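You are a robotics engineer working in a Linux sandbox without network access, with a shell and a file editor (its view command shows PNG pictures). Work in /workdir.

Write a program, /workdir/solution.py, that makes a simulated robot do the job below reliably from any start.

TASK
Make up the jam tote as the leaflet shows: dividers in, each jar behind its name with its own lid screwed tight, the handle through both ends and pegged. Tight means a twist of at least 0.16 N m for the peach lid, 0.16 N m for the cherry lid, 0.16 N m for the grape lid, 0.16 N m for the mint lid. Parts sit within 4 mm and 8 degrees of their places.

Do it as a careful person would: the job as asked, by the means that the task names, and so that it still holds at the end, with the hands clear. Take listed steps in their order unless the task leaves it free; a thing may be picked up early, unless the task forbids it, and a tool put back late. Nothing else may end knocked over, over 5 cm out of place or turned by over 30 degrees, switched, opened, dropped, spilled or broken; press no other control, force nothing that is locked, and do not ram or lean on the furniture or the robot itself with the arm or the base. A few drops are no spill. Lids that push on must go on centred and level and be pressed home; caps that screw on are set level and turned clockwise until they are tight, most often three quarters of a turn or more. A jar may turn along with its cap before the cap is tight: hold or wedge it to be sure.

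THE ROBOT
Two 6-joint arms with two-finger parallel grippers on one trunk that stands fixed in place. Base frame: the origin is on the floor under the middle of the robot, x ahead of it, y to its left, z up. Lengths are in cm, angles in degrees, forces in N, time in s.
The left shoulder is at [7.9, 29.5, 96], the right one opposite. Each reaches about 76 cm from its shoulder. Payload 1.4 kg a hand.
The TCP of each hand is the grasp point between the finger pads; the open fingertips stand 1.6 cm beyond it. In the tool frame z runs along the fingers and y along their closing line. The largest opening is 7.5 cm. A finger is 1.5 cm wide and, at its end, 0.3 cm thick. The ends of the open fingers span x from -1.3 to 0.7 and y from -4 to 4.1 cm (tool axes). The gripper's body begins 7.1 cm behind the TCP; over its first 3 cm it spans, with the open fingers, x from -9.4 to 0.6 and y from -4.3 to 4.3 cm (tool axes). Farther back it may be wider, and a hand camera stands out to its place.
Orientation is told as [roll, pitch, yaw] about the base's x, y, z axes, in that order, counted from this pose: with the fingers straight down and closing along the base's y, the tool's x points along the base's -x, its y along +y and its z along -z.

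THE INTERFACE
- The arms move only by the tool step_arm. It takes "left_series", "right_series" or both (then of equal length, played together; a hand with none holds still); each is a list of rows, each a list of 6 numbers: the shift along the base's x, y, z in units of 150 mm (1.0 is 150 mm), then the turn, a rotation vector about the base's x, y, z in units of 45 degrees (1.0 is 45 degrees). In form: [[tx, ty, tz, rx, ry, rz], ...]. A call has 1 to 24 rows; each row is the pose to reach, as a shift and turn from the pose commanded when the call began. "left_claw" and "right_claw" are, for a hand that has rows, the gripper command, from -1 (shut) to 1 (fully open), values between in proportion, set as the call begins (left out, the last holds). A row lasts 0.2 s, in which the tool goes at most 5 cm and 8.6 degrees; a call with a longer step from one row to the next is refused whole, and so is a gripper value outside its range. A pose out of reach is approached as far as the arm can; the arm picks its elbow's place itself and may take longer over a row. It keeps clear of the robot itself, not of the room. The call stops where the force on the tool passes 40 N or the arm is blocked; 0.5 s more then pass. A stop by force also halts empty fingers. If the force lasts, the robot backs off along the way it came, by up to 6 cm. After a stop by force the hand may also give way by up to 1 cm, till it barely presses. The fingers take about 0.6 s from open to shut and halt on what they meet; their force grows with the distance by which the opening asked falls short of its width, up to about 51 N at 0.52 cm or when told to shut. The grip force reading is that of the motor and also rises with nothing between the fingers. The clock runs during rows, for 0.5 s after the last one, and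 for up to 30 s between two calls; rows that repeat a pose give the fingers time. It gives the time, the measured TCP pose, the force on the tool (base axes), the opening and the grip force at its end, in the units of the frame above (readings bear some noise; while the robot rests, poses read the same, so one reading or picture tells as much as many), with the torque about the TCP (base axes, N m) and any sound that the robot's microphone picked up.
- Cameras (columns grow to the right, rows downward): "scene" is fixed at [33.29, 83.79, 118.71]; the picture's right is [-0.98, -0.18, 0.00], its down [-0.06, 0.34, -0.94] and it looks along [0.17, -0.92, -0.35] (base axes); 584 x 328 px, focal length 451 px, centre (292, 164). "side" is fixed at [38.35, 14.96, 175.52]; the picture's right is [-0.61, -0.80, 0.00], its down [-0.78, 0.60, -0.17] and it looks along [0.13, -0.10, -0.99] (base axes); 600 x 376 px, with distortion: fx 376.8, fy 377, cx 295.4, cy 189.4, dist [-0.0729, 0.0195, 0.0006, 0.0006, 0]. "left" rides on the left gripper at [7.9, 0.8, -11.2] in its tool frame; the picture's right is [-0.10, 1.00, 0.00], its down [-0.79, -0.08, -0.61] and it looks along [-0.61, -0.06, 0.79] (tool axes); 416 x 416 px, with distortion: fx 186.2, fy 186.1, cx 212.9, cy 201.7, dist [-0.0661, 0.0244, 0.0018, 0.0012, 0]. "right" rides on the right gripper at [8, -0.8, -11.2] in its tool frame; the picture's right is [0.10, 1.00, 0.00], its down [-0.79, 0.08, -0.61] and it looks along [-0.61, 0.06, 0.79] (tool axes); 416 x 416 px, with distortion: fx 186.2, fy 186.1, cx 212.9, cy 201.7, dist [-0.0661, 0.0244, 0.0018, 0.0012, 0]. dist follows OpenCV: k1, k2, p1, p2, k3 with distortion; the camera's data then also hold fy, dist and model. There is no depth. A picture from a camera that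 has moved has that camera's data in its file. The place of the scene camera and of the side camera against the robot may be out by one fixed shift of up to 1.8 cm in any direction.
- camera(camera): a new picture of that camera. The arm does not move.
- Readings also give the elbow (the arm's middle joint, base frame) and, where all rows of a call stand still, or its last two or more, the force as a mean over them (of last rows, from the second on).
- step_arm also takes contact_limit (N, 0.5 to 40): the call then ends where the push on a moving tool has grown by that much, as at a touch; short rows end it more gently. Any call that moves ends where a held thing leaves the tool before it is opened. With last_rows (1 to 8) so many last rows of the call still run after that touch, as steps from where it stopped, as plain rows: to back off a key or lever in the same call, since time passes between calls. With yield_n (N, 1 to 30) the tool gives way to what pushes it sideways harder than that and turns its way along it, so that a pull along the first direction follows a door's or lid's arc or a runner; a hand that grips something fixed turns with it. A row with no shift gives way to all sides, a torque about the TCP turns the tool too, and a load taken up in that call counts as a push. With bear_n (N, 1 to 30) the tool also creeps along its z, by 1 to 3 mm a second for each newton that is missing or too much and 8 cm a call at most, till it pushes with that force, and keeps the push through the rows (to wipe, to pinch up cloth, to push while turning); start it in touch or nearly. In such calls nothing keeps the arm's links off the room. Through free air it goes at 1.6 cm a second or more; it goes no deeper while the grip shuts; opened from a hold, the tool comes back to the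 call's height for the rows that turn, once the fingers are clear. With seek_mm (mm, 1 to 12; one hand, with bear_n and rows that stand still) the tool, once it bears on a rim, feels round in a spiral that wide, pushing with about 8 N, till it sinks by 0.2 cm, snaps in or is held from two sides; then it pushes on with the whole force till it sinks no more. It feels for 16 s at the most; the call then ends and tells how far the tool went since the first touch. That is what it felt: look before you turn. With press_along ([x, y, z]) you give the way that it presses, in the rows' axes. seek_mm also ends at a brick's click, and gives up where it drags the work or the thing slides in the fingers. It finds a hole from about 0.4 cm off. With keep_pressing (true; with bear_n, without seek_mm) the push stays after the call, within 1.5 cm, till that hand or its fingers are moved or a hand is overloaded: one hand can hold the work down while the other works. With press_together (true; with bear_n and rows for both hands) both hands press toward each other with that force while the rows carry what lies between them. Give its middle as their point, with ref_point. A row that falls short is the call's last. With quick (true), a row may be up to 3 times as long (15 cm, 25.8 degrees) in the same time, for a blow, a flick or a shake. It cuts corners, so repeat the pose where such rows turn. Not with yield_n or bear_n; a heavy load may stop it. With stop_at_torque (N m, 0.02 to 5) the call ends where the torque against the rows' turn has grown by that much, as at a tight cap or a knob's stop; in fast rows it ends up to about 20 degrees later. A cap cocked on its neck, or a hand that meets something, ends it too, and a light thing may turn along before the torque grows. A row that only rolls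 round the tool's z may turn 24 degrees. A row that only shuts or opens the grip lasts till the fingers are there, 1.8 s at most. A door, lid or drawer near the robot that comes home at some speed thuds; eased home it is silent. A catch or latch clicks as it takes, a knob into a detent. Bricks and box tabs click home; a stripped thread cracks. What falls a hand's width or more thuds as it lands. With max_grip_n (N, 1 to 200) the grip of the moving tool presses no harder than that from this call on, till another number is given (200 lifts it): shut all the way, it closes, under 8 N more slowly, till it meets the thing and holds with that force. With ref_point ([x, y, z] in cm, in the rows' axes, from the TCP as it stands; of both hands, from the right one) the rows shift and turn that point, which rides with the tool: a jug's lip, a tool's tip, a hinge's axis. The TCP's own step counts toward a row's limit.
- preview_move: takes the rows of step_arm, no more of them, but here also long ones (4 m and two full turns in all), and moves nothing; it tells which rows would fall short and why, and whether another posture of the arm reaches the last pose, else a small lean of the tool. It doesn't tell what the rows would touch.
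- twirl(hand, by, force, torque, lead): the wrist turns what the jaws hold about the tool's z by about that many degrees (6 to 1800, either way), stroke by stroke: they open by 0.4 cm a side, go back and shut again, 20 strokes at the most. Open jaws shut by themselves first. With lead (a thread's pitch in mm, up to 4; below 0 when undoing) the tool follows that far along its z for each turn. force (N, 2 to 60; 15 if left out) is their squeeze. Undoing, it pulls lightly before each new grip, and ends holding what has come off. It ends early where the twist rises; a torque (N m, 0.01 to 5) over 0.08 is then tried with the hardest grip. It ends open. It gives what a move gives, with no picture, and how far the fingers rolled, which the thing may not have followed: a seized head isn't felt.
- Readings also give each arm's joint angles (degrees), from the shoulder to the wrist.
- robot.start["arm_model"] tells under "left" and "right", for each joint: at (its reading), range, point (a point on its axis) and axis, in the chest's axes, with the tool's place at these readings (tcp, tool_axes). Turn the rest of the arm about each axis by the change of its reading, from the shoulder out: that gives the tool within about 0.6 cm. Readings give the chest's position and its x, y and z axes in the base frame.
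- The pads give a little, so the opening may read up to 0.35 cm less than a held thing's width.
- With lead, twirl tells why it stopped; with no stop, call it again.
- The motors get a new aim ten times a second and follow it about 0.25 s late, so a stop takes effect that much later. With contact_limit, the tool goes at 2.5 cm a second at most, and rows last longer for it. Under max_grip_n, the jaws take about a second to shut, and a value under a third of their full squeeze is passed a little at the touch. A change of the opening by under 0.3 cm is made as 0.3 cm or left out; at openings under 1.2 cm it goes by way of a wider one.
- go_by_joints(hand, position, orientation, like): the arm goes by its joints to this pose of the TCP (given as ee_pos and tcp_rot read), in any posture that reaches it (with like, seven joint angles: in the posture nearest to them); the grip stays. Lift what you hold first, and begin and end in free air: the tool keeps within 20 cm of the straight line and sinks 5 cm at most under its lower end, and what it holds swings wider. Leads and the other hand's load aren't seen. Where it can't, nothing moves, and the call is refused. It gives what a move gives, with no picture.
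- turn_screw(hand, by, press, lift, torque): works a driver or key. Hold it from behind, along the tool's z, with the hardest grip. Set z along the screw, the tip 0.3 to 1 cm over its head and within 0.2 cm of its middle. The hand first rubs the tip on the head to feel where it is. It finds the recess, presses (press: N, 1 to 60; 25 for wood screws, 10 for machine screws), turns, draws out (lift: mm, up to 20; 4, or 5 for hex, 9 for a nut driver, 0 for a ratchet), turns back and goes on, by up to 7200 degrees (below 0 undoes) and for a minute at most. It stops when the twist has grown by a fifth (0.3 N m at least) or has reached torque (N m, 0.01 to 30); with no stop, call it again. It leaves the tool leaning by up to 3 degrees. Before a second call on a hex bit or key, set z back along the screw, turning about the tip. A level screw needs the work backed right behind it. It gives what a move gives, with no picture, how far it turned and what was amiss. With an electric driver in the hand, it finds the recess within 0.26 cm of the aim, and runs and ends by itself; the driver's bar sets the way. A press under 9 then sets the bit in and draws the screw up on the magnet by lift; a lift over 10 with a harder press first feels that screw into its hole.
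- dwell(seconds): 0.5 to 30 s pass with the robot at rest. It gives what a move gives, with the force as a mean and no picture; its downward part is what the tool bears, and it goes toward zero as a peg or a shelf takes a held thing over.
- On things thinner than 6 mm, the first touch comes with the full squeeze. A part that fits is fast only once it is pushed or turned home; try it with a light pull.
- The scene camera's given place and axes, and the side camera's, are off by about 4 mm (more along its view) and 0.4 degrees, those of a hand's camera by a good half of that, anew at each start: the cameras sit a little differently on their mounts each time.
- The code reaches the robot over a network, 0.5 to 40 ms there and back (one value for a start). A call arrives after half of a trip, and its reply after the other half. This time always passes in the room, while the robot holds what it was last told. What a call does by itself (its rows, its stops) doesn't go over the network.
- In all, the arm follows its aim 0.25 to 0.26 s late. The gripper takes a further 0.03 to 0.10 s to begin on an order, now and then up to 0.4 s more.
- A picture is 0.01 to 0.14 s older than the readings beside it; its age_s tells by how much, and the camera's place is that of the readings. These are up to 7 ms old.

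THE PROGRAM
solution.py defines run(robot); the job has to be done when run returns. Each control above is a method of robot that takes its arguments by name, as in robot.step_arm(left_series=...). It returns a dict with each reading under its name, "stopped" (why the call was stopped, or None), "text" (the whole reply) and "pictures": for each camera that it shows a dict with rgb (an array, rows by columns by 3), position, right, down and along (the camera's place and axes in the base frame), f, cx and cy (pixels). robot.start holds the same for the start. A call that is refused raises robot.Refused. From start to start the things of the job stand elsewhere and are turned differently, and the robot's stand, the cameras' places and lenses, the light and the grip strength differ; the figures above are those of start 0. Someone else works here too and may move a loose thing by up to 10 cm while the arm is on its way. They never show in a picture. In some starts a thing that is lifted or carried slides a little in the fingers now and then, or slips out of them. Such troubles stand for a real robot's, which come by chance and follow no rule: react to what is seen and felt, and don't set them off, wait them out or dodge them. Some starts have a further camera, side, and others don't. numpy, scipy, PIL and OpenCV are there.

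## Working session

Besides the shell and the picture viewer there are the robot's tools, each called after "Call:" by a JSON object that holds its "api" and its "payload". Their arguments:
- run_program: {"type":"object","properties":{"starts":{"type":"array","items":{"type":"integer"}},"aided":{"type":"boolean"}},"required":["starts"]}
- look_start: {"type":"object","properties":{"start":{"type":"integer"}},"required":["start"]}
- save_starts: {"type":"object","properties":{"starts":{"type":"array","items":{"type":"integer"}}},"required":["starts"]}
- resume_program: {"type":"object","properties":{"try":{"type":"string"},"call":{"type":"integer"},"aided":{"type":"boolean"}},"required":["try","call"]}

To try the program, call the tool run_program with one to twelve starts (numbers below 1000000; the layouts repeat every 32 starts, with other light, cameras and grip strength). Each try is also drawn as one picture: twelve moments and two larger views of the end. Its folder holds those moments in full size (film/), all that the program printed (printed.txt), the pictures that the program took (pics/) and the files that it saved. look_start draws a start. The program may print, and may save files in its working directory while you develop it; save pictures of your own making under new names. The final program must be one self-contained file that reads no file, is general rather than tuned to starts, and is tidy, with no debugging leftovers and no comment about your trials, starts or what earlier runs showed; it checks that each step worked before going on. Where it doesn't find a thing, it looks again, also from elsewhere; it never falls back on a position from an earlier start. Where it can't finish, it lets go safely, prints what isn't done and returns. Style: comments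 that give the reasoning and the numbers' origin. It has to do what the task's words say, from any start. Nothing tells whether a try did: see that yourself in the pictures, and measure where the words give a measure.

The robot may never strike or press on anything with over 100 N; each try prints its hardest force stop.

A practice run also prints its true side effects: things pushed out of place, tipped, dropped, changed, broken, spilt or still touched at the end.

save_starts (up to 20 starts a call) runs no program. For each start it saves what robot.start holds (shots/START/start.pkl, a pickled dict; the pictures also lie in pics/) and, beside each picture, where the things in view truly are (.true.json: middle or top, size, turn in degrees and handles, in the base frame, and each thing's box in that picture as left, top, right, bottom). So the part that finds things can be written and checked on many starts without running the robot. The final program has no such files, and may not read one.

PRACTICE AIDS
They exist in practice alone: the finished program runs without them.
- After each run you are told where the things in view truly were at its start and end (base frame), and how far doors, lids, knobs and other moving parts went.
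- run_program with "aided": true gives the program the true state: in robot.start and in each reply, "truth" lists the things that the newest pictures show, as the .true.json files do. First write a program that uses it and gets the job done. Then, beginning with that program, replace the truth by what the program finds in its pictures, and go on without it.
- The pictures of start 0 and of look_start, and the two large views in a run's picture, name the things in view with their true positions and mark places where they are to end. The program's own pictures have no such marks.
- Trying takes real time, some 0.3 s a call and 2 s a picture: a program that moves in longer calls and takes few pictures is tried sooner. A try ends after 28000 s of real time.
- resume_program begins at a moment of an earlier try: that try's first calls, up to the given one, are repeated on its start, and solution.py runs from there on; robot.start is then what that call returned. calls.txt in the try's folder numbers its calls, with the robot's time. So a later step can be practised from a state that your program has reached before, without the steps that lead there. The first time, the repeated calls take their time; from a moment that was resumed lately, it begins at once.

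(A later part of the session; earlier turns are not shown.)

```bash
cd /workdir; cat src/80_looking.py src/85_handling.py
```

```text
# ---------------------------------------------------------------- where to look from


def park(world, arm):
    T = arm.base @ pose((31, arm.sign * 32, 101), aimed(-arm.sign * 10, 15))
    if norm(twist(arm.T, T)[:3]) > 3:
        travel(world, arm, T)


def viewpoint(world, arm, points, postures=None, distance=18, scene=None):
    """A tool pose from which the arm's camera sees most of some points from close by. With the
    `postures` of the other arm, it keeps clear of them and looks across that arm's line of sight."""
    n, target = 8000, points.mean(0)
    R = aimed(RNG.uniform(-140, 140, n), RNG.uniform(-15, 50, n), RNG.uniform(-25, 25, n))
    # The fingers fill the picture's lower half, so the target goes into the upper one.
    rays = unit(np.c_[RNG.uniform(-0.55, 0.55, n), RNG.uniform(-0.7, -0.25, n), np.ones(n)])
    ranges = distance * RNG.uniform(0.85, 1.9, n)
    T = poses(target - np.einsum("nij,nj->ni", R, apply(arm.mount, rays * ranges[:, None])), R)
    T, ranges = np.concatenate([arm.T[None], T]), np.r_[0, ranges]
    eyes = (T @ arm.mount)[:, :3, 3]
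    ranges[0] = norm(eyes[0] - target)
    q, leeway = arm.solve(T)
    merit = (-ranges / distance - 0.002 * np.abs(q - arm.q).max(1) + 0.01 * np.minimum(leeway, 15)
             - 0.01 * np.maximum(np.abs(q[:, 4]) - 60, 0))
    merit[0] += 0.2  # staying saves a move
    scene = list(scene or world.shapes())
    if postures is not None:
        tool = arm.other.pose(postures[0])
        across = np.cross(unit(target - eyes), unit(target - (tool @ arm.other.mount)[:3, 3]))
        merit += 1.5 * np.minimum(np.linalg.norm(across, axis=1), 0.85)
    else:
        tool = arm.other.T
    scene += [(shape, tool @ T) for shape, T in hand_shapes(arm.other.gap)]
    order = np.flatnonzero(leeway > 5)
    # A first sieve with a few balls leaves out what is plainly too near the other arm.
    centres, sizes = arm_balls(arm.other, arm.other.q if postures is None else postures, BODY_BALLS)
    for ball in BODY_BALLS[[0, 3, 12, 15, -1]]:
        gaps = cdist(T[order] @ np.r_[ball[:3], 1] @ np.eye(4, 3), centres.reshape(-1, 3)) - np.tile(sizes, len(centres))
        order = order[gaps.min(1) > ball[3] + 3]
    order = order[np.argsort(-merit[order])]
    best, best_merit, tried = None, -np.inf, 0
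    for part in np.array_split(order, len(order) // 40 + 1):
        for i in part[clearance(world, arm, q[part], own_balls(arm, coarse=True), others=postures) > ROOM + 0.5]:
            camera = T[i] @ arm.mount
            local = apply(inv(camera), points)
            own = [(shape, T[i] @ U) for shape, U in hand_shapes(arm.gap)]
            seen = (arm.lens.inside(arm.lens.project(local), 15)
                    & (cast(scene + own, camera, unit(local))[0] > np.linalg.norm(local, axis=1) - 0.3))
            value = merit[i] + 1.5 * np.log(seen.mean() + 0.02)
            if value > best_merit:
                best, best_merit = T[i], value
            tried += 1
        if tried > 50:
            break
    if best is None:
        raise Trouble(f"no place for the {arm.side} camera")
    return best


def outline(shape, T, around=None, radius=np.inf):
    """Some dozens of points on a shape's edges, in the world, near a point if one is given."""
    points = apply(T, shape.points)
    if around is not None:
        points = points[np.linalg.norm(points - around, axis=1) < radius]
    return points[::len(points) // 40 + 1]


def inspect(world, arm, points, focus=(), distance=18):
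    """Takes an arm's camera to some points and looks at them."""
    T = viewpoint(world, arm, points, distance=distance)
    if norm(twist(arm.T, T)) > 0.1:
        travel(world, arm, T)
    return world.look(arm, focus=focus)


def search_for(world, things, views=()):
    """Finds things in the given views, or else in new ones: where they were, then all over the board."""
    missing = [t for t in things if not (views and world.find(t, views))]
    was = [(t.last if t.local is None else t.T)[:2, 3] for t in missing if t.local is not None or t.last is not None]
    fresh = []
    for x, y in was + [(-8, -6), (-6, 14), (-6, -18), (8, -12), (8, 14), (0, 0), (-14, 24), (-14, -24)]:
        if not missing:
            break
        arm = min(world.arms, key=lambda a: (a.held is not None, -a.sign * y))
        if abs(arm.other.T[1, 3] - y) < 25 and not arm.other.held:
            park(world, arm.other)
        patch = np.array([(x + dx, y + dy, 1.5) for dx in (-6, 0, 6) for dy in (-7, 0, 7)])
        if inspect(world, arm, patch, distance=22):
            fresh.append(world.views[-1])
            missing = [t for t in missing if not world.find(t, fresh[-3:])]
    if missing:
        raise Trouble("cannot find the " + ", the ".join(t.name for t in missing))


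def survey(world):
    """Looks over the table from high up with both hands, and finds the board and all the parts."""
    robot, pictures = world.robot, {arm: [] for arm in world.arms}
    for arm in world.arms:
        swing(arm, [arm.solve(pose((40, arm.sign * 14, 101), aimed(-arm.sign * 8, 12)))[0]])
        pictures[arm].append(arm.picture())
    fixed = [Picture(data) for name, data in robot.start["pictures"].items() if name not in ("left", "right")]
    base = inv(find_board(fixed + [taken[0] for taken in pictures.values()]))
    for arm in world.arms:
        arm.base = base
        world.align_camera(arm, pictures[arm] + [arm.lens])
    for x, y, z, course, tilt in ((None,) * 5, (-11, 19, 21, 25, 22), (-15, 10, 27, 0, 5)):
        for arm in world.arms:
            if x is not None:
                swing(arm, [arm.solve(pose((x, arm.sign * y, z), aimed(-arm.sign * course, tilt)))[0]])
            world.look(arm)
        if len(world.views) >= 4:
            break
    if not world.views:
        raise Trouble("cannot find the board")
    search_for(world, world.things, list(world.views))


# ---------------------------------------------------------------- gripping and setting in

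GRIP_POINT = np.array([0.05, 0, 0.9])  # on the pads, near enough to the tips for low things
ROUND, TILTS = np.arange(-180, 180, 5.0), np.arange(15, 65, 5)
SHOULDER = np.arange(6) == 1
# For a small correction joints back off and come again. The three pitch joints do so together, as
# for a pull along the arm, which makes the errors of their aims cancel.
BACK_OFF = np.array([0.6, -1.1, 2.2, -1.1, 1.3, 1.5])
JOINT_SETS = np.array(list(itertools.product((False, True), repeat=4)))[:, [0, 1, 1, 1, 2, 3]]


def grips_at(point, yaws, tilts):
    """Tool poses in a thing's frame that pinch it at a point: one row per tilt, one column per yaw."""
    R = aimed(np.asarray(yaws, float)[None], np.asarray(tilts, float)[:, None])
    return poses(np.asarray(point) - R @ GRIP_POINT, R)


def rate(world, arm, T, gap, skip, rise=3.0, strict=True):
    """The merit of tool poses: room for the fingers, open by a gap and 1 cm less, and for the hand,
    there and `rise` higher, and for the joints. Poses that will not do get -inf."""
    stack = T.reshape(-1, 4, 4)
    q, leeway = arm.solve(stack)
    above, leeway_above = arm.solve(pose((0, 0, rise)) @ stack)
    leeway = np.minimum(leeway, leeway_above)
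    merit = (0.5 * np.log(np.clip(leeway, 1, 25) / 25) + 0.4 - 0.001 * np.abs(q[:, 4:]).sum(1)
             - 0.01 * np.maximum(np.abs(q[:, 4]) - 60, 0) + np.log(np.clip(q[:, 2], 20, 65) / 65))
    merit[leeway < (5 if strict else 1)] = -np.inf
    fingers = hand_balls(gap)[:-len(BODY_BALLS)]
    if gap > 3.6:  # then a post may stand between them
        fingers = np.vstack([fingers, hand_balls(gap - 1)[:-len(BODY_BALLS):2]])
    for balls, least, enough, weight in ((BODY_BALLS, 0.3, 2.2, 0.8), (fingers, 0.03, 0.8, 0.7)):
        k = np.flatnonzero(merit > -np.inf)
        if len(k):
            room = np.minimum(*(clearance(world, arm, p[k], balls, skip, [], enough) for p in (q, above)))
            gain = weight * np.log(np.maximum(room + 0.15, 0.01) / (enough + 0.15)) + 1
            merit[k] += np.where(room > (least if strict else -0.15), gain, -np.inf)
    return merit.reshape(T.shape[:-2])


def reachable(grips, T, opening):
    """Tool poses for grips on a thing at T, raised by up to 5 mm where the fingertips would meet the board."""
    tools, tips = T @ grips, hand_balls(opening)
    lowest = tools[..., 2, 3] + (tools[..., 2, :3] @ tips[tips[:, 2] > 0.5, :3].T).min(-1)
    tools[..., 2, 3] += np.clip(0.2 - lowest, 0, 0.5)
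    return tools


def choose_grip(world, thing, T, grips, opening, there):
    """The merit, arm and grip that do best both for a thing at T and where it is to go.
    `there` holds each arm's merit for the latter, one for each row of grips."""
    best = -np.inf, None, None
    for arm, later in there.items():
        rows = np.flatnonzero(later > -np.inf)
        if len(rows):
            tools = reachable(grips[rows], T, opening)
            here = rate(world, arm, tools, opening, [thing])
            merit = here + later[rows, None] + np.minimum(here, later[rows, None])
            if merit.max() > best[0]:
                best = merit.max(), arm, inv(T) @ tools.reshape(-1, 4, 4)[merit.argmax()]
    return best


def settle(world, arm, goal, point, cm, degrees, tries=4, skip=()):
    """Brings a point of the tool to where the goal pose has it, within tolerances along and about
    the world's axes. Joints stick, so those that help back off and come again."""
    weights, shift = 1 / np.r_[cm, np.multiply(degrees, DEG)], pose(point)
    balls = own_balls(arm)
    for attempt in range(tries + 1):
        T = arm.T
        miss = weights * twist(T @ shift, goal @ shift)
        if norm(miss) < 1 + 0.15 * attempt or attempt == tries:
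            return norm(miss) < 1.8
        J = arm.jacobian(arm.q)
        J = weights[:, None] * np.vstack([J[:3] + np.cross(J[3:].T, T[:3, :3] @ point).T, J[3:]])
        # The pitch joints stay put only if they last moved together.
        sets = JOINT_SETS[1:] if abs(arm.way[1:4] @ np.sign(BACK_OFF[1:4])) == 3 else JOINT_SETS[JOINT_SETS[:, 1]]
        parts = J * sets[:, None]
        steps = (np.linalg.pinv(parts) @ miss) * sets
        left = ((miss - steps @ J.T) ** 2).sum(1) + 0.6 * (parts @ arm.noise(arm.q) * parts).sum((1, 2))
        joints, step = sets[left.argmin()], steps[left.argmin()]
        aim = arm.q + step
        # Each comes from the side that has room, by choice from the side that it came from before.
        ways = np.unique((2.0 * JOINT_SETS - 1) * joints, axis=0)
        backs = np.vstack([k * (ways * BACK_OFF - 0.3 * SHOULDER * joints) for k in (1, 0.5)])
        room = clearance(world, arm, np.vstack([aim, aim + backs]), balls, skip, reach=1.0)
        merit = (5 * np.minimum(room[1:] - min(room[0], 0.4), 0) + 0.3 * (np.arange(len(backs)) < len(ways))
                 - 0.02 * (np.sign(backs) * (arm.way + 2 * np.sign(step) * (np.abs(step) > 1))).sum(1))
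        back = backs[merit.argmax()] * (merit.max() > -0.3)
        arm.follow([aim + back], joints=joints, hold=2)
        arm.follow(aim + np.outer((0.45, 0.12, 0), arm.q - aim), joints=joints, hold=2)


def approach(world, arm, T, gap=None):
    """Goes to the open place before a tool pose, with the other arm out of the way."""
    if gap is not None and not np.isclose(arm.gap, gap, atol=0.3):
        withdraw(world, arm)
        arm.grip(gap)
    before = standoff(world, arm, T, own_balls(arm))
    if clearance(world, arm, arm.solve(np.array([before, T]))[0], own_balls(arm), world.things).min() < \
            clearance(world, arm, arm.solve(np.array([before, T]))[0], own_balls(arm), world.things, []).min():
        park(world, arm.other)
    try:
        travel(world, arm, before)
    except NoWay:
        park(world, arm.other)
        travel(world, arm, before)


def seen(thing, least=0.4):
    return thing.support[0] > least and thing.support[1] >= 12


def confirm(world, arm, thing):
    """Looks whether a loose thing is still where it was. If it does not show, it is searched for, and
    the answer is False, since the hands may have gone elsewhere. A thing that has moved is a trouble."""
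    before = thing.T
    thing.disturb(1.0)
    showed = world.look(arm, focus=[thing]) and seen(thing)
    if not showed:
        search_for(world, [thing])
    moved = twist(before, thing.T)
    if norm(moved[:3]) > 1.0 or norm(moved[3:]) > 10 * DEG:
        raise Trouble(f"the {thing.name} was moved")
    return showed


def descend(arm, T):
    """Goes straight to a pose close to things. False if the hand was pushed off its way."""
    arm.follow(arm.line(T, 0.8), hold=2)
    return norm(twist(arm.T, T)[:3]) < 0.8


def pick(world, arm, thing, grip, opening, width):
    """Takes a thing with a grip given in its frame, and lifts it clear."""
    approach(world, arm, thing.T @ grip, opening)
    if not confirm(world, arm, thing):
        approach(world, arm, thing.T @ grip, opening)
        world.look(arm, focus=[thing])
    if not descend(arm, shifted(thing.T @ grip, (0, 0, 0.15))):
        raise Trouble(f"the fingers met something by the {thing.name}")
    world.look(arm, focus=[thing])
    cm = 0.15 if thing.shape is PEG or thing.shape is BAR else 0.22
    if not (seen(thing, 0.3) and settle(world, arm, thing.T @ grip, GRIP_POINT, (cm, cm, 0.15), [2.5] * 3, 6)):
        raise Trouble(f"the fingers do not get round the {thing.name}")
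    arm.grip(0, rows=7)
    if abs(arm.gap - (width - 0.08)) > min(0.42, 0.5 * width):
        arm.grip(opening)
        raise Trouble(f"the fingers missed the {thing.name}")
    take_over(arm, thing, inv(grip))
    withdraw(world, arm)


def take(world, thing, grips, width, goal_merit):
    """Gets a thing into a hand, unless it is in one already, and gives that arm. goal_merit(arm) rates
    each row of grips for where the thing is to go. If no grip suits both places, it is moved first."""
    if thing.parent in world.arms:
        return thing.parent
    opening = min(width + 1.8, WIDEST) if thing.shape is not BAR else BAR_OPENING
    there = {arm: goal_merit(arm) for arm in world.arms}
    _, arm, grip = choose_grip(world, thing, thing.T, grips, opening, there)
    if arm is None:
        _, arm, grip = choose_grip(world, thing, thing.T, grips, opening, {a: np.zeros(len(grips)) for a in world.arms})
        if arm is None:
            raise Trouble(f"the {thing.name} is out of reach")
        pick(world, arm, thing, grip, opening, width)
        put_down(world, arm, lambda T: choose_grip(world, thing, T, grips, opening, there)[0])
        raise Trouble(f"the {thing.name} had to be moved first")
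    pick(world, arm, thing, grip, opening, width)
    return arm


def take_over(arm, thing, planned):
    """The pads centre the thing between them; along them it stays where it was."""
    local = inv(arm.T) @ thing.T
    point = apply(inv(planned), GRIP_POINT)
    local[1, 3] -= apply(local, point)[1]
    arm.held, arm.pinch, thing.rest, thing.handled = thing, arm.gap, thing.T, True
    arm.lags.fade("payload", 0)
    arm.lags["payload"][:] = thing.weight
    thing.put(arm.T @ local, arm, [0.15] * 3, [2.5] * 3)


def let_go(arm, gap, parent):
    thing, T = arm.held, arm.held.T
    arm.grip(gap)
    arm.held = None
    thing.put(T, parent, [0.15] * 3, [2] * 3)


def put_down(world, arm, wish=lambda T: 0):
    """Sets the held thing on a free spot of the board, the way up it was. wish(T) rates the spots."""
    thing, gap = arm.held, min(arm.gap + 1.2, WIDEST)
    attitude = max(world.attitudes(thing), key=lambda A: A[2, :3] @ thing.rest[2, :3])
    up = align(thing.rest[:3, :3] @ attitude[2, :3], EZ) @ thing.rest[:3, :3]
    n = 1500
    spots = poses(np.c_[RNG.uniform(-14, 10, n), RNG.uniform(-23, 23, n), np.full(n, attitude[2, 3])],
                  turns(2, RNG.uniform(0, 360, n)) @ up)
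    tools = spots @ inv(thing.local)
    merit = rate(world, arm, tools, gap, [])
    best, best_merit, tried = None, -np.inf, 0
    for i in np.argsort(-merit)[:np.isfinite(merit).sum()]:
        points = apply(spots[i], thing.solid.points[::7]) * (1, 1, 0) + 0.7 * EZ
        if (tried < 40 and (np.abs(points[:, :2]) < (15.5, 25)).all()
                and all(shape.distance(apply(inv(T), points), np.full(len(points), 2)).min() > room for shape, T, room in
                        [(BOARD, np.eye(4), 0.65)] + [(t.solid, t.T, 1.5) for t in world.known if t is not thing])):
            tried, value = tried + 1, merit[i] + wish(spots[i])
            if value > best_merit:
                best, best_merit = spots[i], value
    if best is None:
        raise Trouble(f"no free spot for the {thing.name}")
    approach(world, arm, best @ inv(thing.local))
    world.look(arm, focus=[thing])
    descend(arm, shifted(best, 0.4 * EZ) @ inv(thing.local))
    press_home(arm, best)
    let_go(arm, gap, None)
    thing.put(thing.T, None, [0.3] * 3, [3] * 3)
    withdraw(world, arm)


def watch(world, arm, places, points):
    """Puts the other arm's camera where it sees the points while this arm's tool is at the first
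    of some poses, and where it is clear of all of them."""
    scene = world.shapes([arm.held]) + ([(arm.held.shape, places[0] @ arm.held.local)] if arm.held else [])
    view = viewpoint(world, arm.other, points, arm.solve(np.array(places))[0], scene=scene)
    if norm(twist(arm.other.T, view)) > 0.1:
        travel(world, arm.other, view)


def check_hold(world, arm, host, both=True):
    """Looks at the held thing and at where it goes, with both cameras or the arm's own."""
    thing, tote, before = arm.held, world.tote, world.tote.T
    thing.disturb(0.7)
    if not world.look(*[arm, arm.other][:1 + both], focus=[*dict.fromkeys([tote, host]), thing]):
        raise Trouble("the pictures do not fit")
    if tote.astray or tote.support[0] < 0.4 and tote.support[1] > 40 or norm(twist(before, tote.T)[:3]) > 1.5:
        raise Trouble("the tote was moved")
    if both and not seen(thing, 0.3):
        raise Trouble(f"the {thing.name} does not show in the hand")


def dip_shift(arm, point, drop):
    """How a point of the tool moves when the shoulder alone lowers it by `drop`, and by what angle."""
    J = arm.jacobian(arm.q)[:, 1]
    way = J[:3] + np.cross(J[3:], arm.T[:3, :3] @ point)
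    return way * drop / -way[2], drop / -way[2]


def feel(arm, T, radius):
    """Lifts the held thing off a rim and skims it over the seat, in a spiral about tool pose T, so
    that it drops in where it fits. The two turns lie closer together than a seat's play of 2 mm."""
    u = np.r_[0, 0, np.sqrt(np.arange(17) / 16)]
    shifts = radius * np.r_[u, 0.5, 0][:, None] * turns(2, 720 * np.r_[u, 1, 1])[..., 0]
    shifts[:3, 2] = 0.6, 0.6, 0.3
    push = np.outer(np.r_[0, 0, np.linspace(0, 1.2, len(shifts) - 2)], (0, 0, -1, 0, 0, 0))
    arm.follow(arm.solve(poses(T[:3, 3] + shifts, T[:3, :3]))[0], push=push, free=False)


def set_in(world, arm, goal, host, depth, cm, degrees, hover=0.4):
    """Lowers the held thing into a seat `depth` deep, at pose `goal` in the frame of `host`.
    The last millimetres before the rim are made by the shoulder alone, since joints that start
    again stray sideways."""
    thing = arm.held
    tool = lambda up: shifted(host.T @ goal, (0, 0, up)) @ inv(thing.local)
    entered = lambda: apply(inv(host.T @ goal), thing.T[:3, 3])[2] < depth - 0.33
    for attempt in range(4):
        descend(arm, tool(depth + hover + 0.2))
        for _ in range(2):
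            check_hold(world, arm, host)
            point, before = thing.local[:3, 3], arm.q
            aim = shifted(tool(depth), -dip_shift(arm, point, hover)[0] * (1, 1, 0) + hover * EZ)
            settle(world, arm, aim, point, cm, degrees, 3 + attempt)
            if np.abs(arm.q - before).max() < 3:
                break
        drop = min(twist(tool(depth), arm.T)[2] + 0.65, 1.6)
        arm.follow([arm.q + SHOULDER * dip_shift(arm, point, drop)[1]], joints=SHOULDER, free=False, hold=2)
        dev('dipped', twist(host.T @ goal, thing.T) * _TW, depth)
        for radius in (0.2, 0.3):
            if not entered():
                feel(arm, tool(depth - 0.35), radius)
                dev('felt', twist(host.T @ goal, thing.T) * _TW, depth)
        host.disturb(0.4)
        if entered():
            return
    raise Trouble(f"the {thing.name} does not go in")


def press_home(arm, T, force=3.0):
    """Lowers the held thing the rest of the way to pose T. True if it gets there."""
    thing = arm.held
    for extra in (0, 0.2, 0.5):
        aim = shifted(T, -extra * EZ) @ inv(thing.local)
        arm.follow(arm.line(aim, 0.6), push=np.r_[0, 0, -force * (extra > 0), 0, 0, 0], free=False, hold=2)
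        if twist(T, thing.T)[2] < 0.12:
            break
    return twist(T, thing.T)[2] < 0.3


def best_turn(world, arm, goal, yaws, gap, rise):
    """The turn about its own z in which the held thing is best set down at a goal."""
    options = poses(np.zeros(3), turns(2, np.asarray(yaws, float)))
    merit = rate(world, arm, goal @ options @ inv(arm.held.local), gap, [], rise, False)
    if merit.max() == -np.inf:
        name = arm.held.name
        put_down(world, arm)
        raise Trouble(f"the {name} has to be taken another way")
    return options[merit.argmax()]


def place(world, thing, grips, width, host, goal, yaws, depth, cm, degrees, home=None):
    """Takes a thing, sets it into its seat in a host at any of some turns, lets go and looks at it.
    `home` is a point in the tote's frame to steer to once it has entered. Gives the arm."""
    release, rise = width + 0.8, min(depth + 0.6, 3)
    arm = take(world, thing, grips, width,
               lambda arm: rate(world, arm, host.T @ goal @ grips, release, [thing], rise).max(1))
    goal = goal @ best_turn(world, arm, host.T @ goal, yaws, release, rise)
    over = shifted(host.T @ goal, (0, 0, depth + 0.6))
    tool = over @ inv(thing.local)
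    approach(world, arm, tool)
    check_hold(world, arm, host, both=False)
    watch(world, arm, [tool, arm.T, shifted(tool, -depth * EZ)],
          np.vstack([outline(thing.shape, over), outline(host.shape, host.T, over[:3, 3], 4.5)]))
    for attempt in range(2):
        set_in(world, arm, goal, host, depth, cm, degrees)
        end = host.T @ goal
        if home is not None:
            end[:2, 3] = apply(world.tote.T, home)[:2]
        if press_home(arm, end):
            break
    else:
        raise Trouble(f"the {thing.name} does not go home")
    let_go(arm, release, host)
    for moved in {host, world.tote}:
        moved.disturb(0.7)
    return arm
```

```bash
cd /workdir; cat src/87_lids.py src/88_handle.py src/90_job.py
```

```text
# ---------------------------------------------------------------- lids
# No hand can reach the tote with its fingers upright, and the posts and neighbours leave little
# room, so a lid is turned in strokes, the slanted hand swinging round it. Fingers cannot get at a jar
# in its cell; pressing it on the tote's floor holds it, with about 0.012 N m for each newton. The
# torque reading is too rough to tell 0.16 N m, so the press sets the twist: once the lid is home, it
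# tightens until the jar turns along, at about 0.27 N m.

LID_OPENING = 5.3
CATCH_TURN, CATCH_PRESS = 45, 8  # degrees and N: lightly while the thread catches
RUN_TURN, RUN_PRESS = 340, 14  # 270 of thread, and a quarter more for the jar's creeping along
TIGHT_TURN, TIGHT_PRESS = 36, 23  # the twist grows by 0.011 N m a degree
COURSES = np.arange(-180, 180, 2.5)


def lid_grips(courses, tilts):
    """Grips 2 mm short of the lid's middle, which keeps the fingertips off the tote's ends."""
    grips = grips_at((0, 0, 1.05), courses, tilts)
    grips[..., :3, 3] -= 0.2 * unit(grips[..., :3, 2] * (1, 1, 0))
    return grips


def cell(flavour):
    """A jar's place in the tote; at the ends 0.5 mm off the middle, so that its lid clears the post."""
    return pose((0, np.clip(CELL_Y[flavour], -7.9, 7.9), FLOOR_Z))


def arcs(world, arm, flavour):
    """For each tilt, the best range of courses over which a hand can turn a lid: (merit, from, to)."""
    found, skip = [], [world.lids[flavour], world.jars[flavour]]
    at = pose(apply(world.tote.T @ cell(flavour), LID_SEAT * EZ))
    for row in rate(world, arm, at @ lid_grips(COURSES, TILTS), LID_OPENING, skip, 0.4):
        best = -np.inf, 0, 0
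        for a, b in np.flatnonzero(np.diff(np.r_[0, row > -np.inf, 0])).reshape(-1, 2):
            for low, high in itertools.combinations(range(a, b), 2):
                if 3 <= high - low <= 28:
                    best = max(best, (np.log(high - low) + 0.4 * row[low:high + 1].min(), COURSES[high], COURSES[low]))
        found.append(best)
    return np.array(found)


def check_lid(world, flavour):
    """Looks with both cameras whether a lid sits level and centred on its jar, and gives its height."""
    lid, jar = world.lids[flavour], world.jars[flavour]
    for _ in range(2):
        jar.disturb()
        lid.disturb()
        if world.look(*world.arms, focus=[jar, lid]) and seen(lid, 0.3):
            break
    else:
        lid.lose()
        raise Trouble(f"the {lid.name} does not show on its jar")
    if lid.local[2, 3] > LID_REST + 0.2 or angle(lid.T[:3, 2], EZ) > 5:
        lid.put(lid.T, None, [0.1] * 3, [2] * 3)
        raise Trouble(f"the {lid.name} sits askew")
    return lid.local[2, 3]


def set_lid(world, flavour):
    """Sets a lid on its jar."""
    lid, jar = world.lids[flavour], world.jars[flavour]
    arm = place(world, lid, lid_grips(ROUND, TILTS), 2 * LID_R, jar, pose((0, 0, LID_REST)), ROUND,
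                JAR_H - LID_REST, (0.08, 0.08, 0.15), (1.2, 1.2, 6))
    lid.turned = lid.tightened = 0.0
    withdraw(world, arm)
    lid.put(jar.T @ pose((0, 0, check_lid(world, flavour))), jar, (0.02, 0.02, 0.05), [0.3] * 3)


class Turner:
    """A hand at work on the lid of a jar in the tote, over the arc that suits best."""

    def __init__(self, world, flavour):
        self.world, self.flavour = world, flavour
        self.lid, self.jar = world.lids[flavour], world.jars[flavour]
        options = np.array([arcs(world, arm, flavour) for arm in world.arms])
        which, row = np.unravel_index(options[..., 0].argmax(), options.shape[:2])
        merit, self.start, self.end = options[which, row]
        if merit == -np.inf:
            raise Trouble(f"no room to turn the {self.lid.name}")
        self.arm, self.tilt = world.arms[which], TILTS[row]
        self.centre = inv(lid_grips([0], [self.tilt])[0, 0])[:3, 3]  # the lid's, in the tool frame

    def offset(self):
        """From the middle of the cell to the lid, seen from above."""
        return (self.lid.T - self.world.tote.T @ cell(self.flavour))[:3, 3] * (1, 1, 0)

    def tool(self, course, follow=1):
        """The tool's pose on a course. Across the fingers it aims at the middle of the cell, so that
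        shutting centres the jar; along them it follows the lid, or else aims at the middle too."""
        ahead, offset = turn(EZ, course)[:, 0], self.offset()
        return pose(self.lid.T[:3, 3] - offset + follow * ahead * (ahead @ offset)) @ lid_grips([course], [self.tilt])[0, 0]

    def straddle(self):
        """Brings the open fingers round the lid, and the other hand's camera to watch."""
        world, arm = self.world, self.arm
        approach(world, arm, self.tool(self.start), LID_OPENING)
        if not confirm(world, arm, world.tote):
            approach(world, arm, self.tool(self.start), LID_OPENING)
        watch(world, arm, [*map(self.tool, np.linspace(self.start, self.end, 4)), arm.T], outline(self.lid.shape, self.lid.T))
        check_lid(world, self.flavour)
        if not descend(arm, self.tool(self.start)):
            raise Trouble(f"the fingers met something by the {self.lid.name}")

    def swing(self, course):
        """Takes the open fingers round the lid to a course, and looks. Gives the lid's height."""
        self.arm.follow(self.arm.line(self.tool(course), 1.3, self.centre), hold=2)
        return check_lid(self.world, self.flavour)

    def pinch(self, course):
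        if not settle(self.world, self.arm, self.tool(course), GRIP_POINT, (0.25, 0.25, 0.2), (3, 3, 5), 5, [self.jar]):
            raise Trouble(f"the fingers do not get round the {self.lid.name}")
        self.arm.grip(0)
        if abs(self.arm.gap - 2 * LID_R) > 0.45:
            raise Trouble(f"the fingers missed the {self.lid.name}")

    def release(self):
        tote = self.world.tote
        self.arm.grip(LID_OPENING)
        self.jar.put(tote.T @ cell(self.flavour), tote, (0.15, 0.15, 0.01), [0.2] * 3)
        tote.disturb(0.3)

    def stroke(self, press, most=90):
        """Bears down on the gripped lid, turns it clockwise and eases off, all in one brisk move, since
        an arm that lingers under a hard press is stopped as blocked. Gives the degrees made."""
        arm, before = self.arm, self.arm.T
        q = arm.line(self.tool(max(self.end, self.start - most), 0), 1.7, self.centre)
        down = -np.outer(press * np.r_[0.55, np.ones(len(q)), 0.5, 0], EZ)
        q = np.vstack([arm.q, q, q[[-1, -1]]])
        arm.follow(q, push=np.c_[down, np.cross(arm.pose(q)[:, :3, :3] @ self.centre, down) / 100], quick=True)
        made = -twist(before, arm.T)[5] / DEG
        if made < 3:
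            raise Trouble(f"the {self.lid.name} does not turn")
        return made


def screw_lid(world, flavour):
    """Runs a lid down its thread and tightens it, then shoves the jar to the middle of its cell."""
    turner = Turner(world, flavour)
    turner.straddle()
    lid, height = turner.lid, check_lid(world, flavour)
    dev('turner', flavour, turner.arm.side, turner.tilt, turner.start, turner.end)
    while lid.tightened < TIGHT_TURN:
        if lid.turned > 2 * RUN_TURN:
            raise Trouble(f"the {lid.name} does not go down its thread")
        turner.pinch(turner.start)
        if lid.turned < RUN_TURN or height > LID_SEAT + 0.13:
            lid.turned += turner.stroke(CATCH_PRESS if lid.turned < CATCH_TURN else RUN_PRESS)
        else:
            lid.tightened += turner.stroke(TIGHT_PRESS, 22)
        turner.release()
        height = turner.swing(turner.start)
        dev('stroke total %.0f + %.0f z %.2f' % (lid.turned, lid.tightened, height), turner.offset()[:2], lid.support, rel(world, flavour))
    for course in (turner.start, turner.end) * 2:
        if norm(turner.offset()) < 0.25:
            break
        turner.swing(course)
        turner.pinch(course)
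        turner.release()
        check_lid(world, flavour)
        dev('centred', turner.offset()[:2], rel(world, flavour))
    lid.tight = True
    withdraw(world, turner.arm)


# ---------------------------------------------------------------- the handle and its pegs
# The handle is held by one end and pushed in from outside, through the near post and then the far
# one. Places along that way are given as how far the handle's middle is from the tote's.

POST_Y = (POST_IN + POST_OUT) / 2
NEAR_FACE, FAR_FACE = BAR_HALF[1] + POST_OUT, BAR_HALF[1] - POST_IN  # where the tip meets a post
BAR_DIAGONAL, BAR_OPENING = 2 * np.hypot(BAR_HALF[0], BAR_HALF[2]), 2.9
HALF_TURNS = poses(np.zeros(3), turns(2, [0, 180]))
PEG_IN = 0.75  # a peg is guided this far; deeper, the fingers would meet the post


def bar_pose(y):
    return pose((0, y, HOLE_Z))


def bar_grips():
    """Only a hand that leans far forward reaches the handle's rests, so it is pinched 1 cm from an end
    across its diagonal: exactly, or it would roll. One column for each way round that it may lie."""
    lean = np.arctan2(BAR_HALF[2], BAR_HALF[0]) / DEG
    R = (turn(EY, -lean) @ aimed(np.array([-90.0, 90.0])[:, None], np.arange(-50, 51, 5.0))).reshape(-1, 3, 3)
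    grips = np.vstack([poses((0, k * (BAR_HALF[1] - 1), 0) - R @ GRIP_POINT, R) for k in (-1, 1)])
    return HALF_TURNS @ grips[:, None]


def rate_threading(world, arm, grips, strict=True):
    """The merit of grips for the whole way in, from the side on which they hold the handle."""
    sides = np.sign(grips[..., 1, 3])
    return np.min([rate(world, arm, world.tote.T @ poses(np.multiply.outer(y * sides, EY) + HOLE_Z * EZ, np.eye(3)) @ grips,
                        BAR_OPENING, [world.bar], 2, strict) for y in np.linspace(0, NEAR_FACE + 1.5, 3)], 0)


def at_post(world, end):
    """How far the handle's axis passes from the middle of a post's hole, and whether it is in it."""
    T = inv(world.tote.T) @ world.bar.T
    distance = (end * POST_Y - T[1, 3]) / (T[1, 1] + 1e-9)
    miss = norm(T[:3, 3] + distance * T[:3, 1] - (0, end * POST_Y, HOLE_Z))
    return miss, miss < 0.5 and abs(distance) < BAR_HALF[1] - 0.1


class Threader:
    """A hand that holds the handle by one end and pushes it in from that side. The tote slides at
    about 4 N, so no move asks for much more than the way that is known to be free."""

    def __init__(self, world):
        self.world, self.bar, self.tote, grips = world, world.bar, world.tote, bar_grips()
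        self.arm = take(world, self.bar, grips, BAR_DIAGONAL, lambda arm: rate_threading(world, arm, grips).max(1))
        entered = at_post(world, 1)[1] or at_post(world, -1)[1]
        self.flip = HALF_TURNS[int(self.bar.T[:3, 1] @ self.tote.T[:3, 1] < 0) if entered else
                               rate_threading(world, self.arm, HALF_TURNS @ inv(self.bar.local), False).argmax()]
        self.side = np.sign((self.flip @ inv(self.bar.local))[1, 3])
        self.watched = None
        self.bias = np.zeros(6)  # by how much the joints have ended short of their aims
        if not entered:
            approach(world, self.arm, self.tool(NEAR_FACE + 1.5))

    @property
    def left(self):
        """The way that the handle still has to go."""
        return self.side * apply(inv(self.tote.T), self.bar.T[:3, 3])[1]

    def tool(self, left):
        return self.tote.T @ bar_pose(self.side * left) @ self.flip @ inv(self.bar.local)

    def look(self, end):
        """Looks at the handle, with the other hand's camera at the post at one end."""
        if self.watched != end:
            ways = [NEAR_FACE + 1.5, NEAR_FACE - 4] if end == self.side else [FAR_FACE, 0, 10, 20]
            hole = apply(self.tote.T, (0, end * POST_Y, HOLE_Z))
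            parts = (TOTE, self.tote.T), (BAR, self.tool(ways[0]) @ self.bar.local)
            watch(self.world, self.arm, [*map(self.tool, ways), self.arm.T], np.vstack([outline(*p, hole, 2.7) for p in parts]))
            self.watched = end
        self.tote.disturb(0.5)
        check_hold(self.world, self.arm, self.tote)

    def move(self, left):
        """Slides the handle to a place on its way. Gives by how much each joint ends short."""
        path = self.arm.line(self.tool(left), 0.6)
        self.arm.follow(path + self.bias, free=False, hold=2)
        return path[-1] - self.arm.q

    def line_up(self, face):
        """Brings the tip to 3 mm before a post from straight behind, so that it will go straight on."""
        for _ in range(3):
            self.move(face + 1.6)
            self.bias = np.clip(self.bias + 0.6 * self.move(face + 0.3), -0.7, 0.7)
            if at_post(self.world, self.side if face == NEAR_FACE else -self.side)[0] < 0.17:
                break

    def nudge(self, way):
        """Carries on along the handle by a short way."""
        self.arm.carry_on(shifted(self.arm.T, -self.side * way * self.tote.T[:3, 1]))

    def advance(self, left):
        """Slides on in steps short enough to notice a jam, and eases off at one."""
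        for aim in np.linspace(self.left, left, int((self.left - left) / 3.5) + 2)[1:]:
            self.move(aim)
            if self.left > aim + 1.0:
                self.move(self.left + 0.5)
                return False
        return True


def thread_bar(world):
    """Puts the handle through both posts. Each move is chosen from what the last pictures show."""
    bar, tote, threader = world.bar, world.tote, Threader(world)
    arm, side = threader.arm, threader.side
    lined_up, jams = False, 0
    for _ in range(36):
        threader.look(side if threader.left > NEAR_FACE - 3 else -side)
        (near, in_near), (far, in_far), left = at_post(world, side), at_post(world, -side), threader.left
        dev('bar', side, 'near %.2f far %.2f y %.2f' % (near, far, left), twist(threader.tool(left) @ bar.local, bar.T) * _TW, arm.gap, arm.force, threader.bias)
        face, miss = (FAR_FACE, far) if in_near else (NEAR_FACE, near)
        if arm.gap < BAR_DIAGONAL - 0.3 or jams > 3:
            raise Trouble("the handle has rolled in the fingers or jams")
        if in_near and in_far:
            if abs(left) < 0.1:
                break
            if 0 < left < 0.8:
                threader.nudge(left)
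            else:
                jams += not threader.advance(0)
        elif in_near and left > face + 2.5:
            jams += not threader.advance(max(left - (3.4 if left > NEAR_FACE - 3 else 6.8), face + 1.6))
        elif lined_up and miss < 0.25 and abs(left - face) < 0.9:
            threader.nudge(left - face + 0.9)
            lined_up = False
        else:
            threader.line_up(face)
            lined_up = True
    if not (at_post(world, 1)[1] and at_post(world, -1)[1]):
        raise Trouble("the handle does not go through the posts")
    let_go(arm, BAR_OPENING, tote)
    bar.put(tote.T @ pose((0, bar.local[1, 3], HOLE_Z - 0.1)), tote, (0.06, 0.2, 0.04), (0.2, 1.5, 0.3))
    withdraw(world, arm)
    verify(world, bar, bar_pose(0), arm)


def insert_peg(world, end):
    """Sets a peg into the handle, outside the post at one end."""
    bar, home = world.bar, pose((0, end * PEG_Y, PEG_Z))
    peg = next_loose(world, world.pegs, apply(bar.T, home[:3, 3]))
    grips = grips_at((0, 0, 2.9), np.arange(-180, 180, 10.0), np.arange(-165, 166, 10.0))
    arm = place(world, peg, grips, 2 * HEAD_R, bar, shifted(home, (SHAFT_H - PEG_IN) * EZ), ROUND, PEG_IN,
                (0.07, 0.07, 0.25), (3, 3, 20), home=(0, end * (PEG_Y + 0.05), 0))
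    peg.put(bar.T @ shifted(home, 0.2 * EZ), bar, (0.06, 0.06, 0.4), (2, 2, 2))
    withdraw(world, arm)
    verify(world, peg, home, arm)


# ---------------------------------------------------------------- the job

ORDER = ("peach", "mint", "grape", "cherry")  # the end cells first, while their neighbours leave room
ATTEMPTS = 6


def next_loose(world, things, near):
    """Of several like things, the one that is in a hand, or else the loose one nearest to a point."""
    return min((t for t in things if not isinstance(t.parent, Thing)),
               key=lambda t: (t.parent is None) * norm(t.T[:3, 3] - near))


def verify(world, thing, goal, arm):
    """Looks whether a thing sits at its goal in its parent's frame. If not, it counts as loose again."""
    world.look(arm, arm.other, focus=[world.tote, thing])
    if not seen(thing):
        inspect(world, arm, outline(thing.shape, thing.T), [thing])
    miss = twist(goal, thing.local)[:3]
    dev('verify', thing.name, miss, angle(thing.local[:3, 2], EZ), thing.support)
    if not seen(thing, 0.3):
        thing.lose()
        raise Trouble(f"the {thing.name} does not show in its place")
    if np.hypot(*miss[:2]) > 0.5 or abs(miss[2]) > 0.3 or angle(thing.local[:3, 2], EZ) > 7:
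        thing.put(thing.T, None, [0.2] * 3, [2] * 3)
        raise Trouble(f"the {thing.name} does not sit in its place")


def insert_divider(world, y):
    tote, goal, yaws = world.tote, pose((0, y, FLOOR_Z)), (0, 180)
    divider = next_loose(world, world.dividers, apply(tote.T, goal[:3, 3]))
    arm = place(world, divider, grips_at((0, 0, 2.5), yaws, TILTS), DIVIDER_T, tote, goal, yaws,
                WALL_Z - FLOOR_Z, (0.08, 0.08, 0.25), (3, 1.5, 1))
    withdraw(world, arm)
    verify(world, divider, goal, arm)
    divider.put(tote.T @ goal, tote, (0.05, 0.06, 0.02), (1, 0.3, 0.7))


def insert_jar(world, flavour):
    """Takes a jar by its neck, which is 3.9 cm across, and sets it into its cell."""
    tote, jar, goal = world.tote, world.jars[flavour], cell(flavour)
    arm = place(world, jar, grips_at((0, 0, 5.13), ROUND, TILTS), 3.9, tote, goal, ROUND,
                WALL_Z - FLOOR_Z, (0.13, 0.13, 0.25), (2.5, 2.5, 10))
    withdraw(world, arm)
    verify(world, jar, goal, arm)
    jar.put(tote.T @ pose(np.r_[jar.local[:2, 3], FLOOR_Z]), tote, (0.15, 0.15, 0.02), [0.3] * 3)


def to_do(world):
    """The steps that are still open, in the leaflet's order: (what, function, its arguments)."""
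    tote, bar = world.tote, world.bar
    empty = lambda things, host, side: not any(t.parent is host and t.local[1, 3] * side > 0 for t in things)
    name = lambda side: "left" if side > 0 else "right"
    steps = [(f"put the {name(y)} divider in", insert_divider, [y]) for y in SLOT_Y if empty(world.dividers, tote, y)]
    steps += [(f"put the {f} jar behind its name", insert_jar, [f]) for f in ORDER if world.jars[f].parent is not tote]
    for f in ORDER:
        steps += [(f"set the {f} lid on", set_lid, [f])] * (world.lids[f].parent is not world.jars[f])
        steps += [(f"screw the {f} lid tight", screw_lid, [f])] * (not world.lids[f].tight)
    steps += [("put the handle through both ends", thread_bar, [])] * (bar.parent is not tote)
    return steps + [(f"peg the handle's {name(k)} end", insert_peg, [k]) for k in (1, -1) if empty(world.pegs, bar, k)]


def recover(world):
    """After a trouble: finds out what the hands still hold, frees them otherwise, and looks at the tote."""
    for arm in world.arms:
        if arm.held:
            arm.grip(0, rows=5)
            if arm.gap < 0.6 * arm.pinch:
                arm.held.lose()
                arm.held = None
        if not arm.held:
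            if arm.shut:
                arm.grip(min(arm.gap + 1.0, WIDEST))
            withdraw(world, arm)
    arm, tote = min(world.arms, key=lambda a: (a.held is not None, norm(a.T[:3, 3]))), world.tote
    tote.disturb(1.5)
    tote.astray = not (inspect(world, arm, outline(TOTE, tote.T), [tote], 22) and seen(tote))


def work(world):
    """Does the open steps one by one, each up to ATTEMPTS times."""
    failures, troubled = collections.Counter(), False
    while steps := to_do(world):
        what, step, arguments = steps[0]
        if failures[what] >= ATTEMPTS:
            return
        try:
            if troubled:
                troubled = False
                recover(world)
            search_for(world, [t for t in world.things if t.parent is None and (t.local is None or t.astray)])
            step(world, *arguments)
            save_state(what.replace(' ', '-').replace("'", ''))
        except Trouble as trouble:
            print(f"Trouble ({what}): {trouble}")
            failures[what] += 1
            troubled = True


def finish(world):
    """Puts down what is still in a hand, and takes both hands away from the work."""
    for arm in world.arms:
        try:
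            if arm.held and not (arm.held is world.bar and (at_post(world, 1)[1] or at_post(world, -1)[1])):
                put_down(world, arm)
            elif arm.shut:
                arm.grip(min(arm.gap + 1.2, WIDEST))
                arm.held = None
            park(world, arm)
        except Trouble as trouble:
            print(f"Trouble (clearing the {arm.side} hand): {trouble}")


def run(robot):
    world = World(robot)
    try:
        survey(world)
    except Trouble as trouble:
        print(f"Trouble (looking round): {trouble}")
    if world.views:
        work(world)
        finish(world)
    left = [what for what, _, _ in to_do(world)]
    print("Not done: " + "; ".join(left) if left else "The tote is made up.")
```

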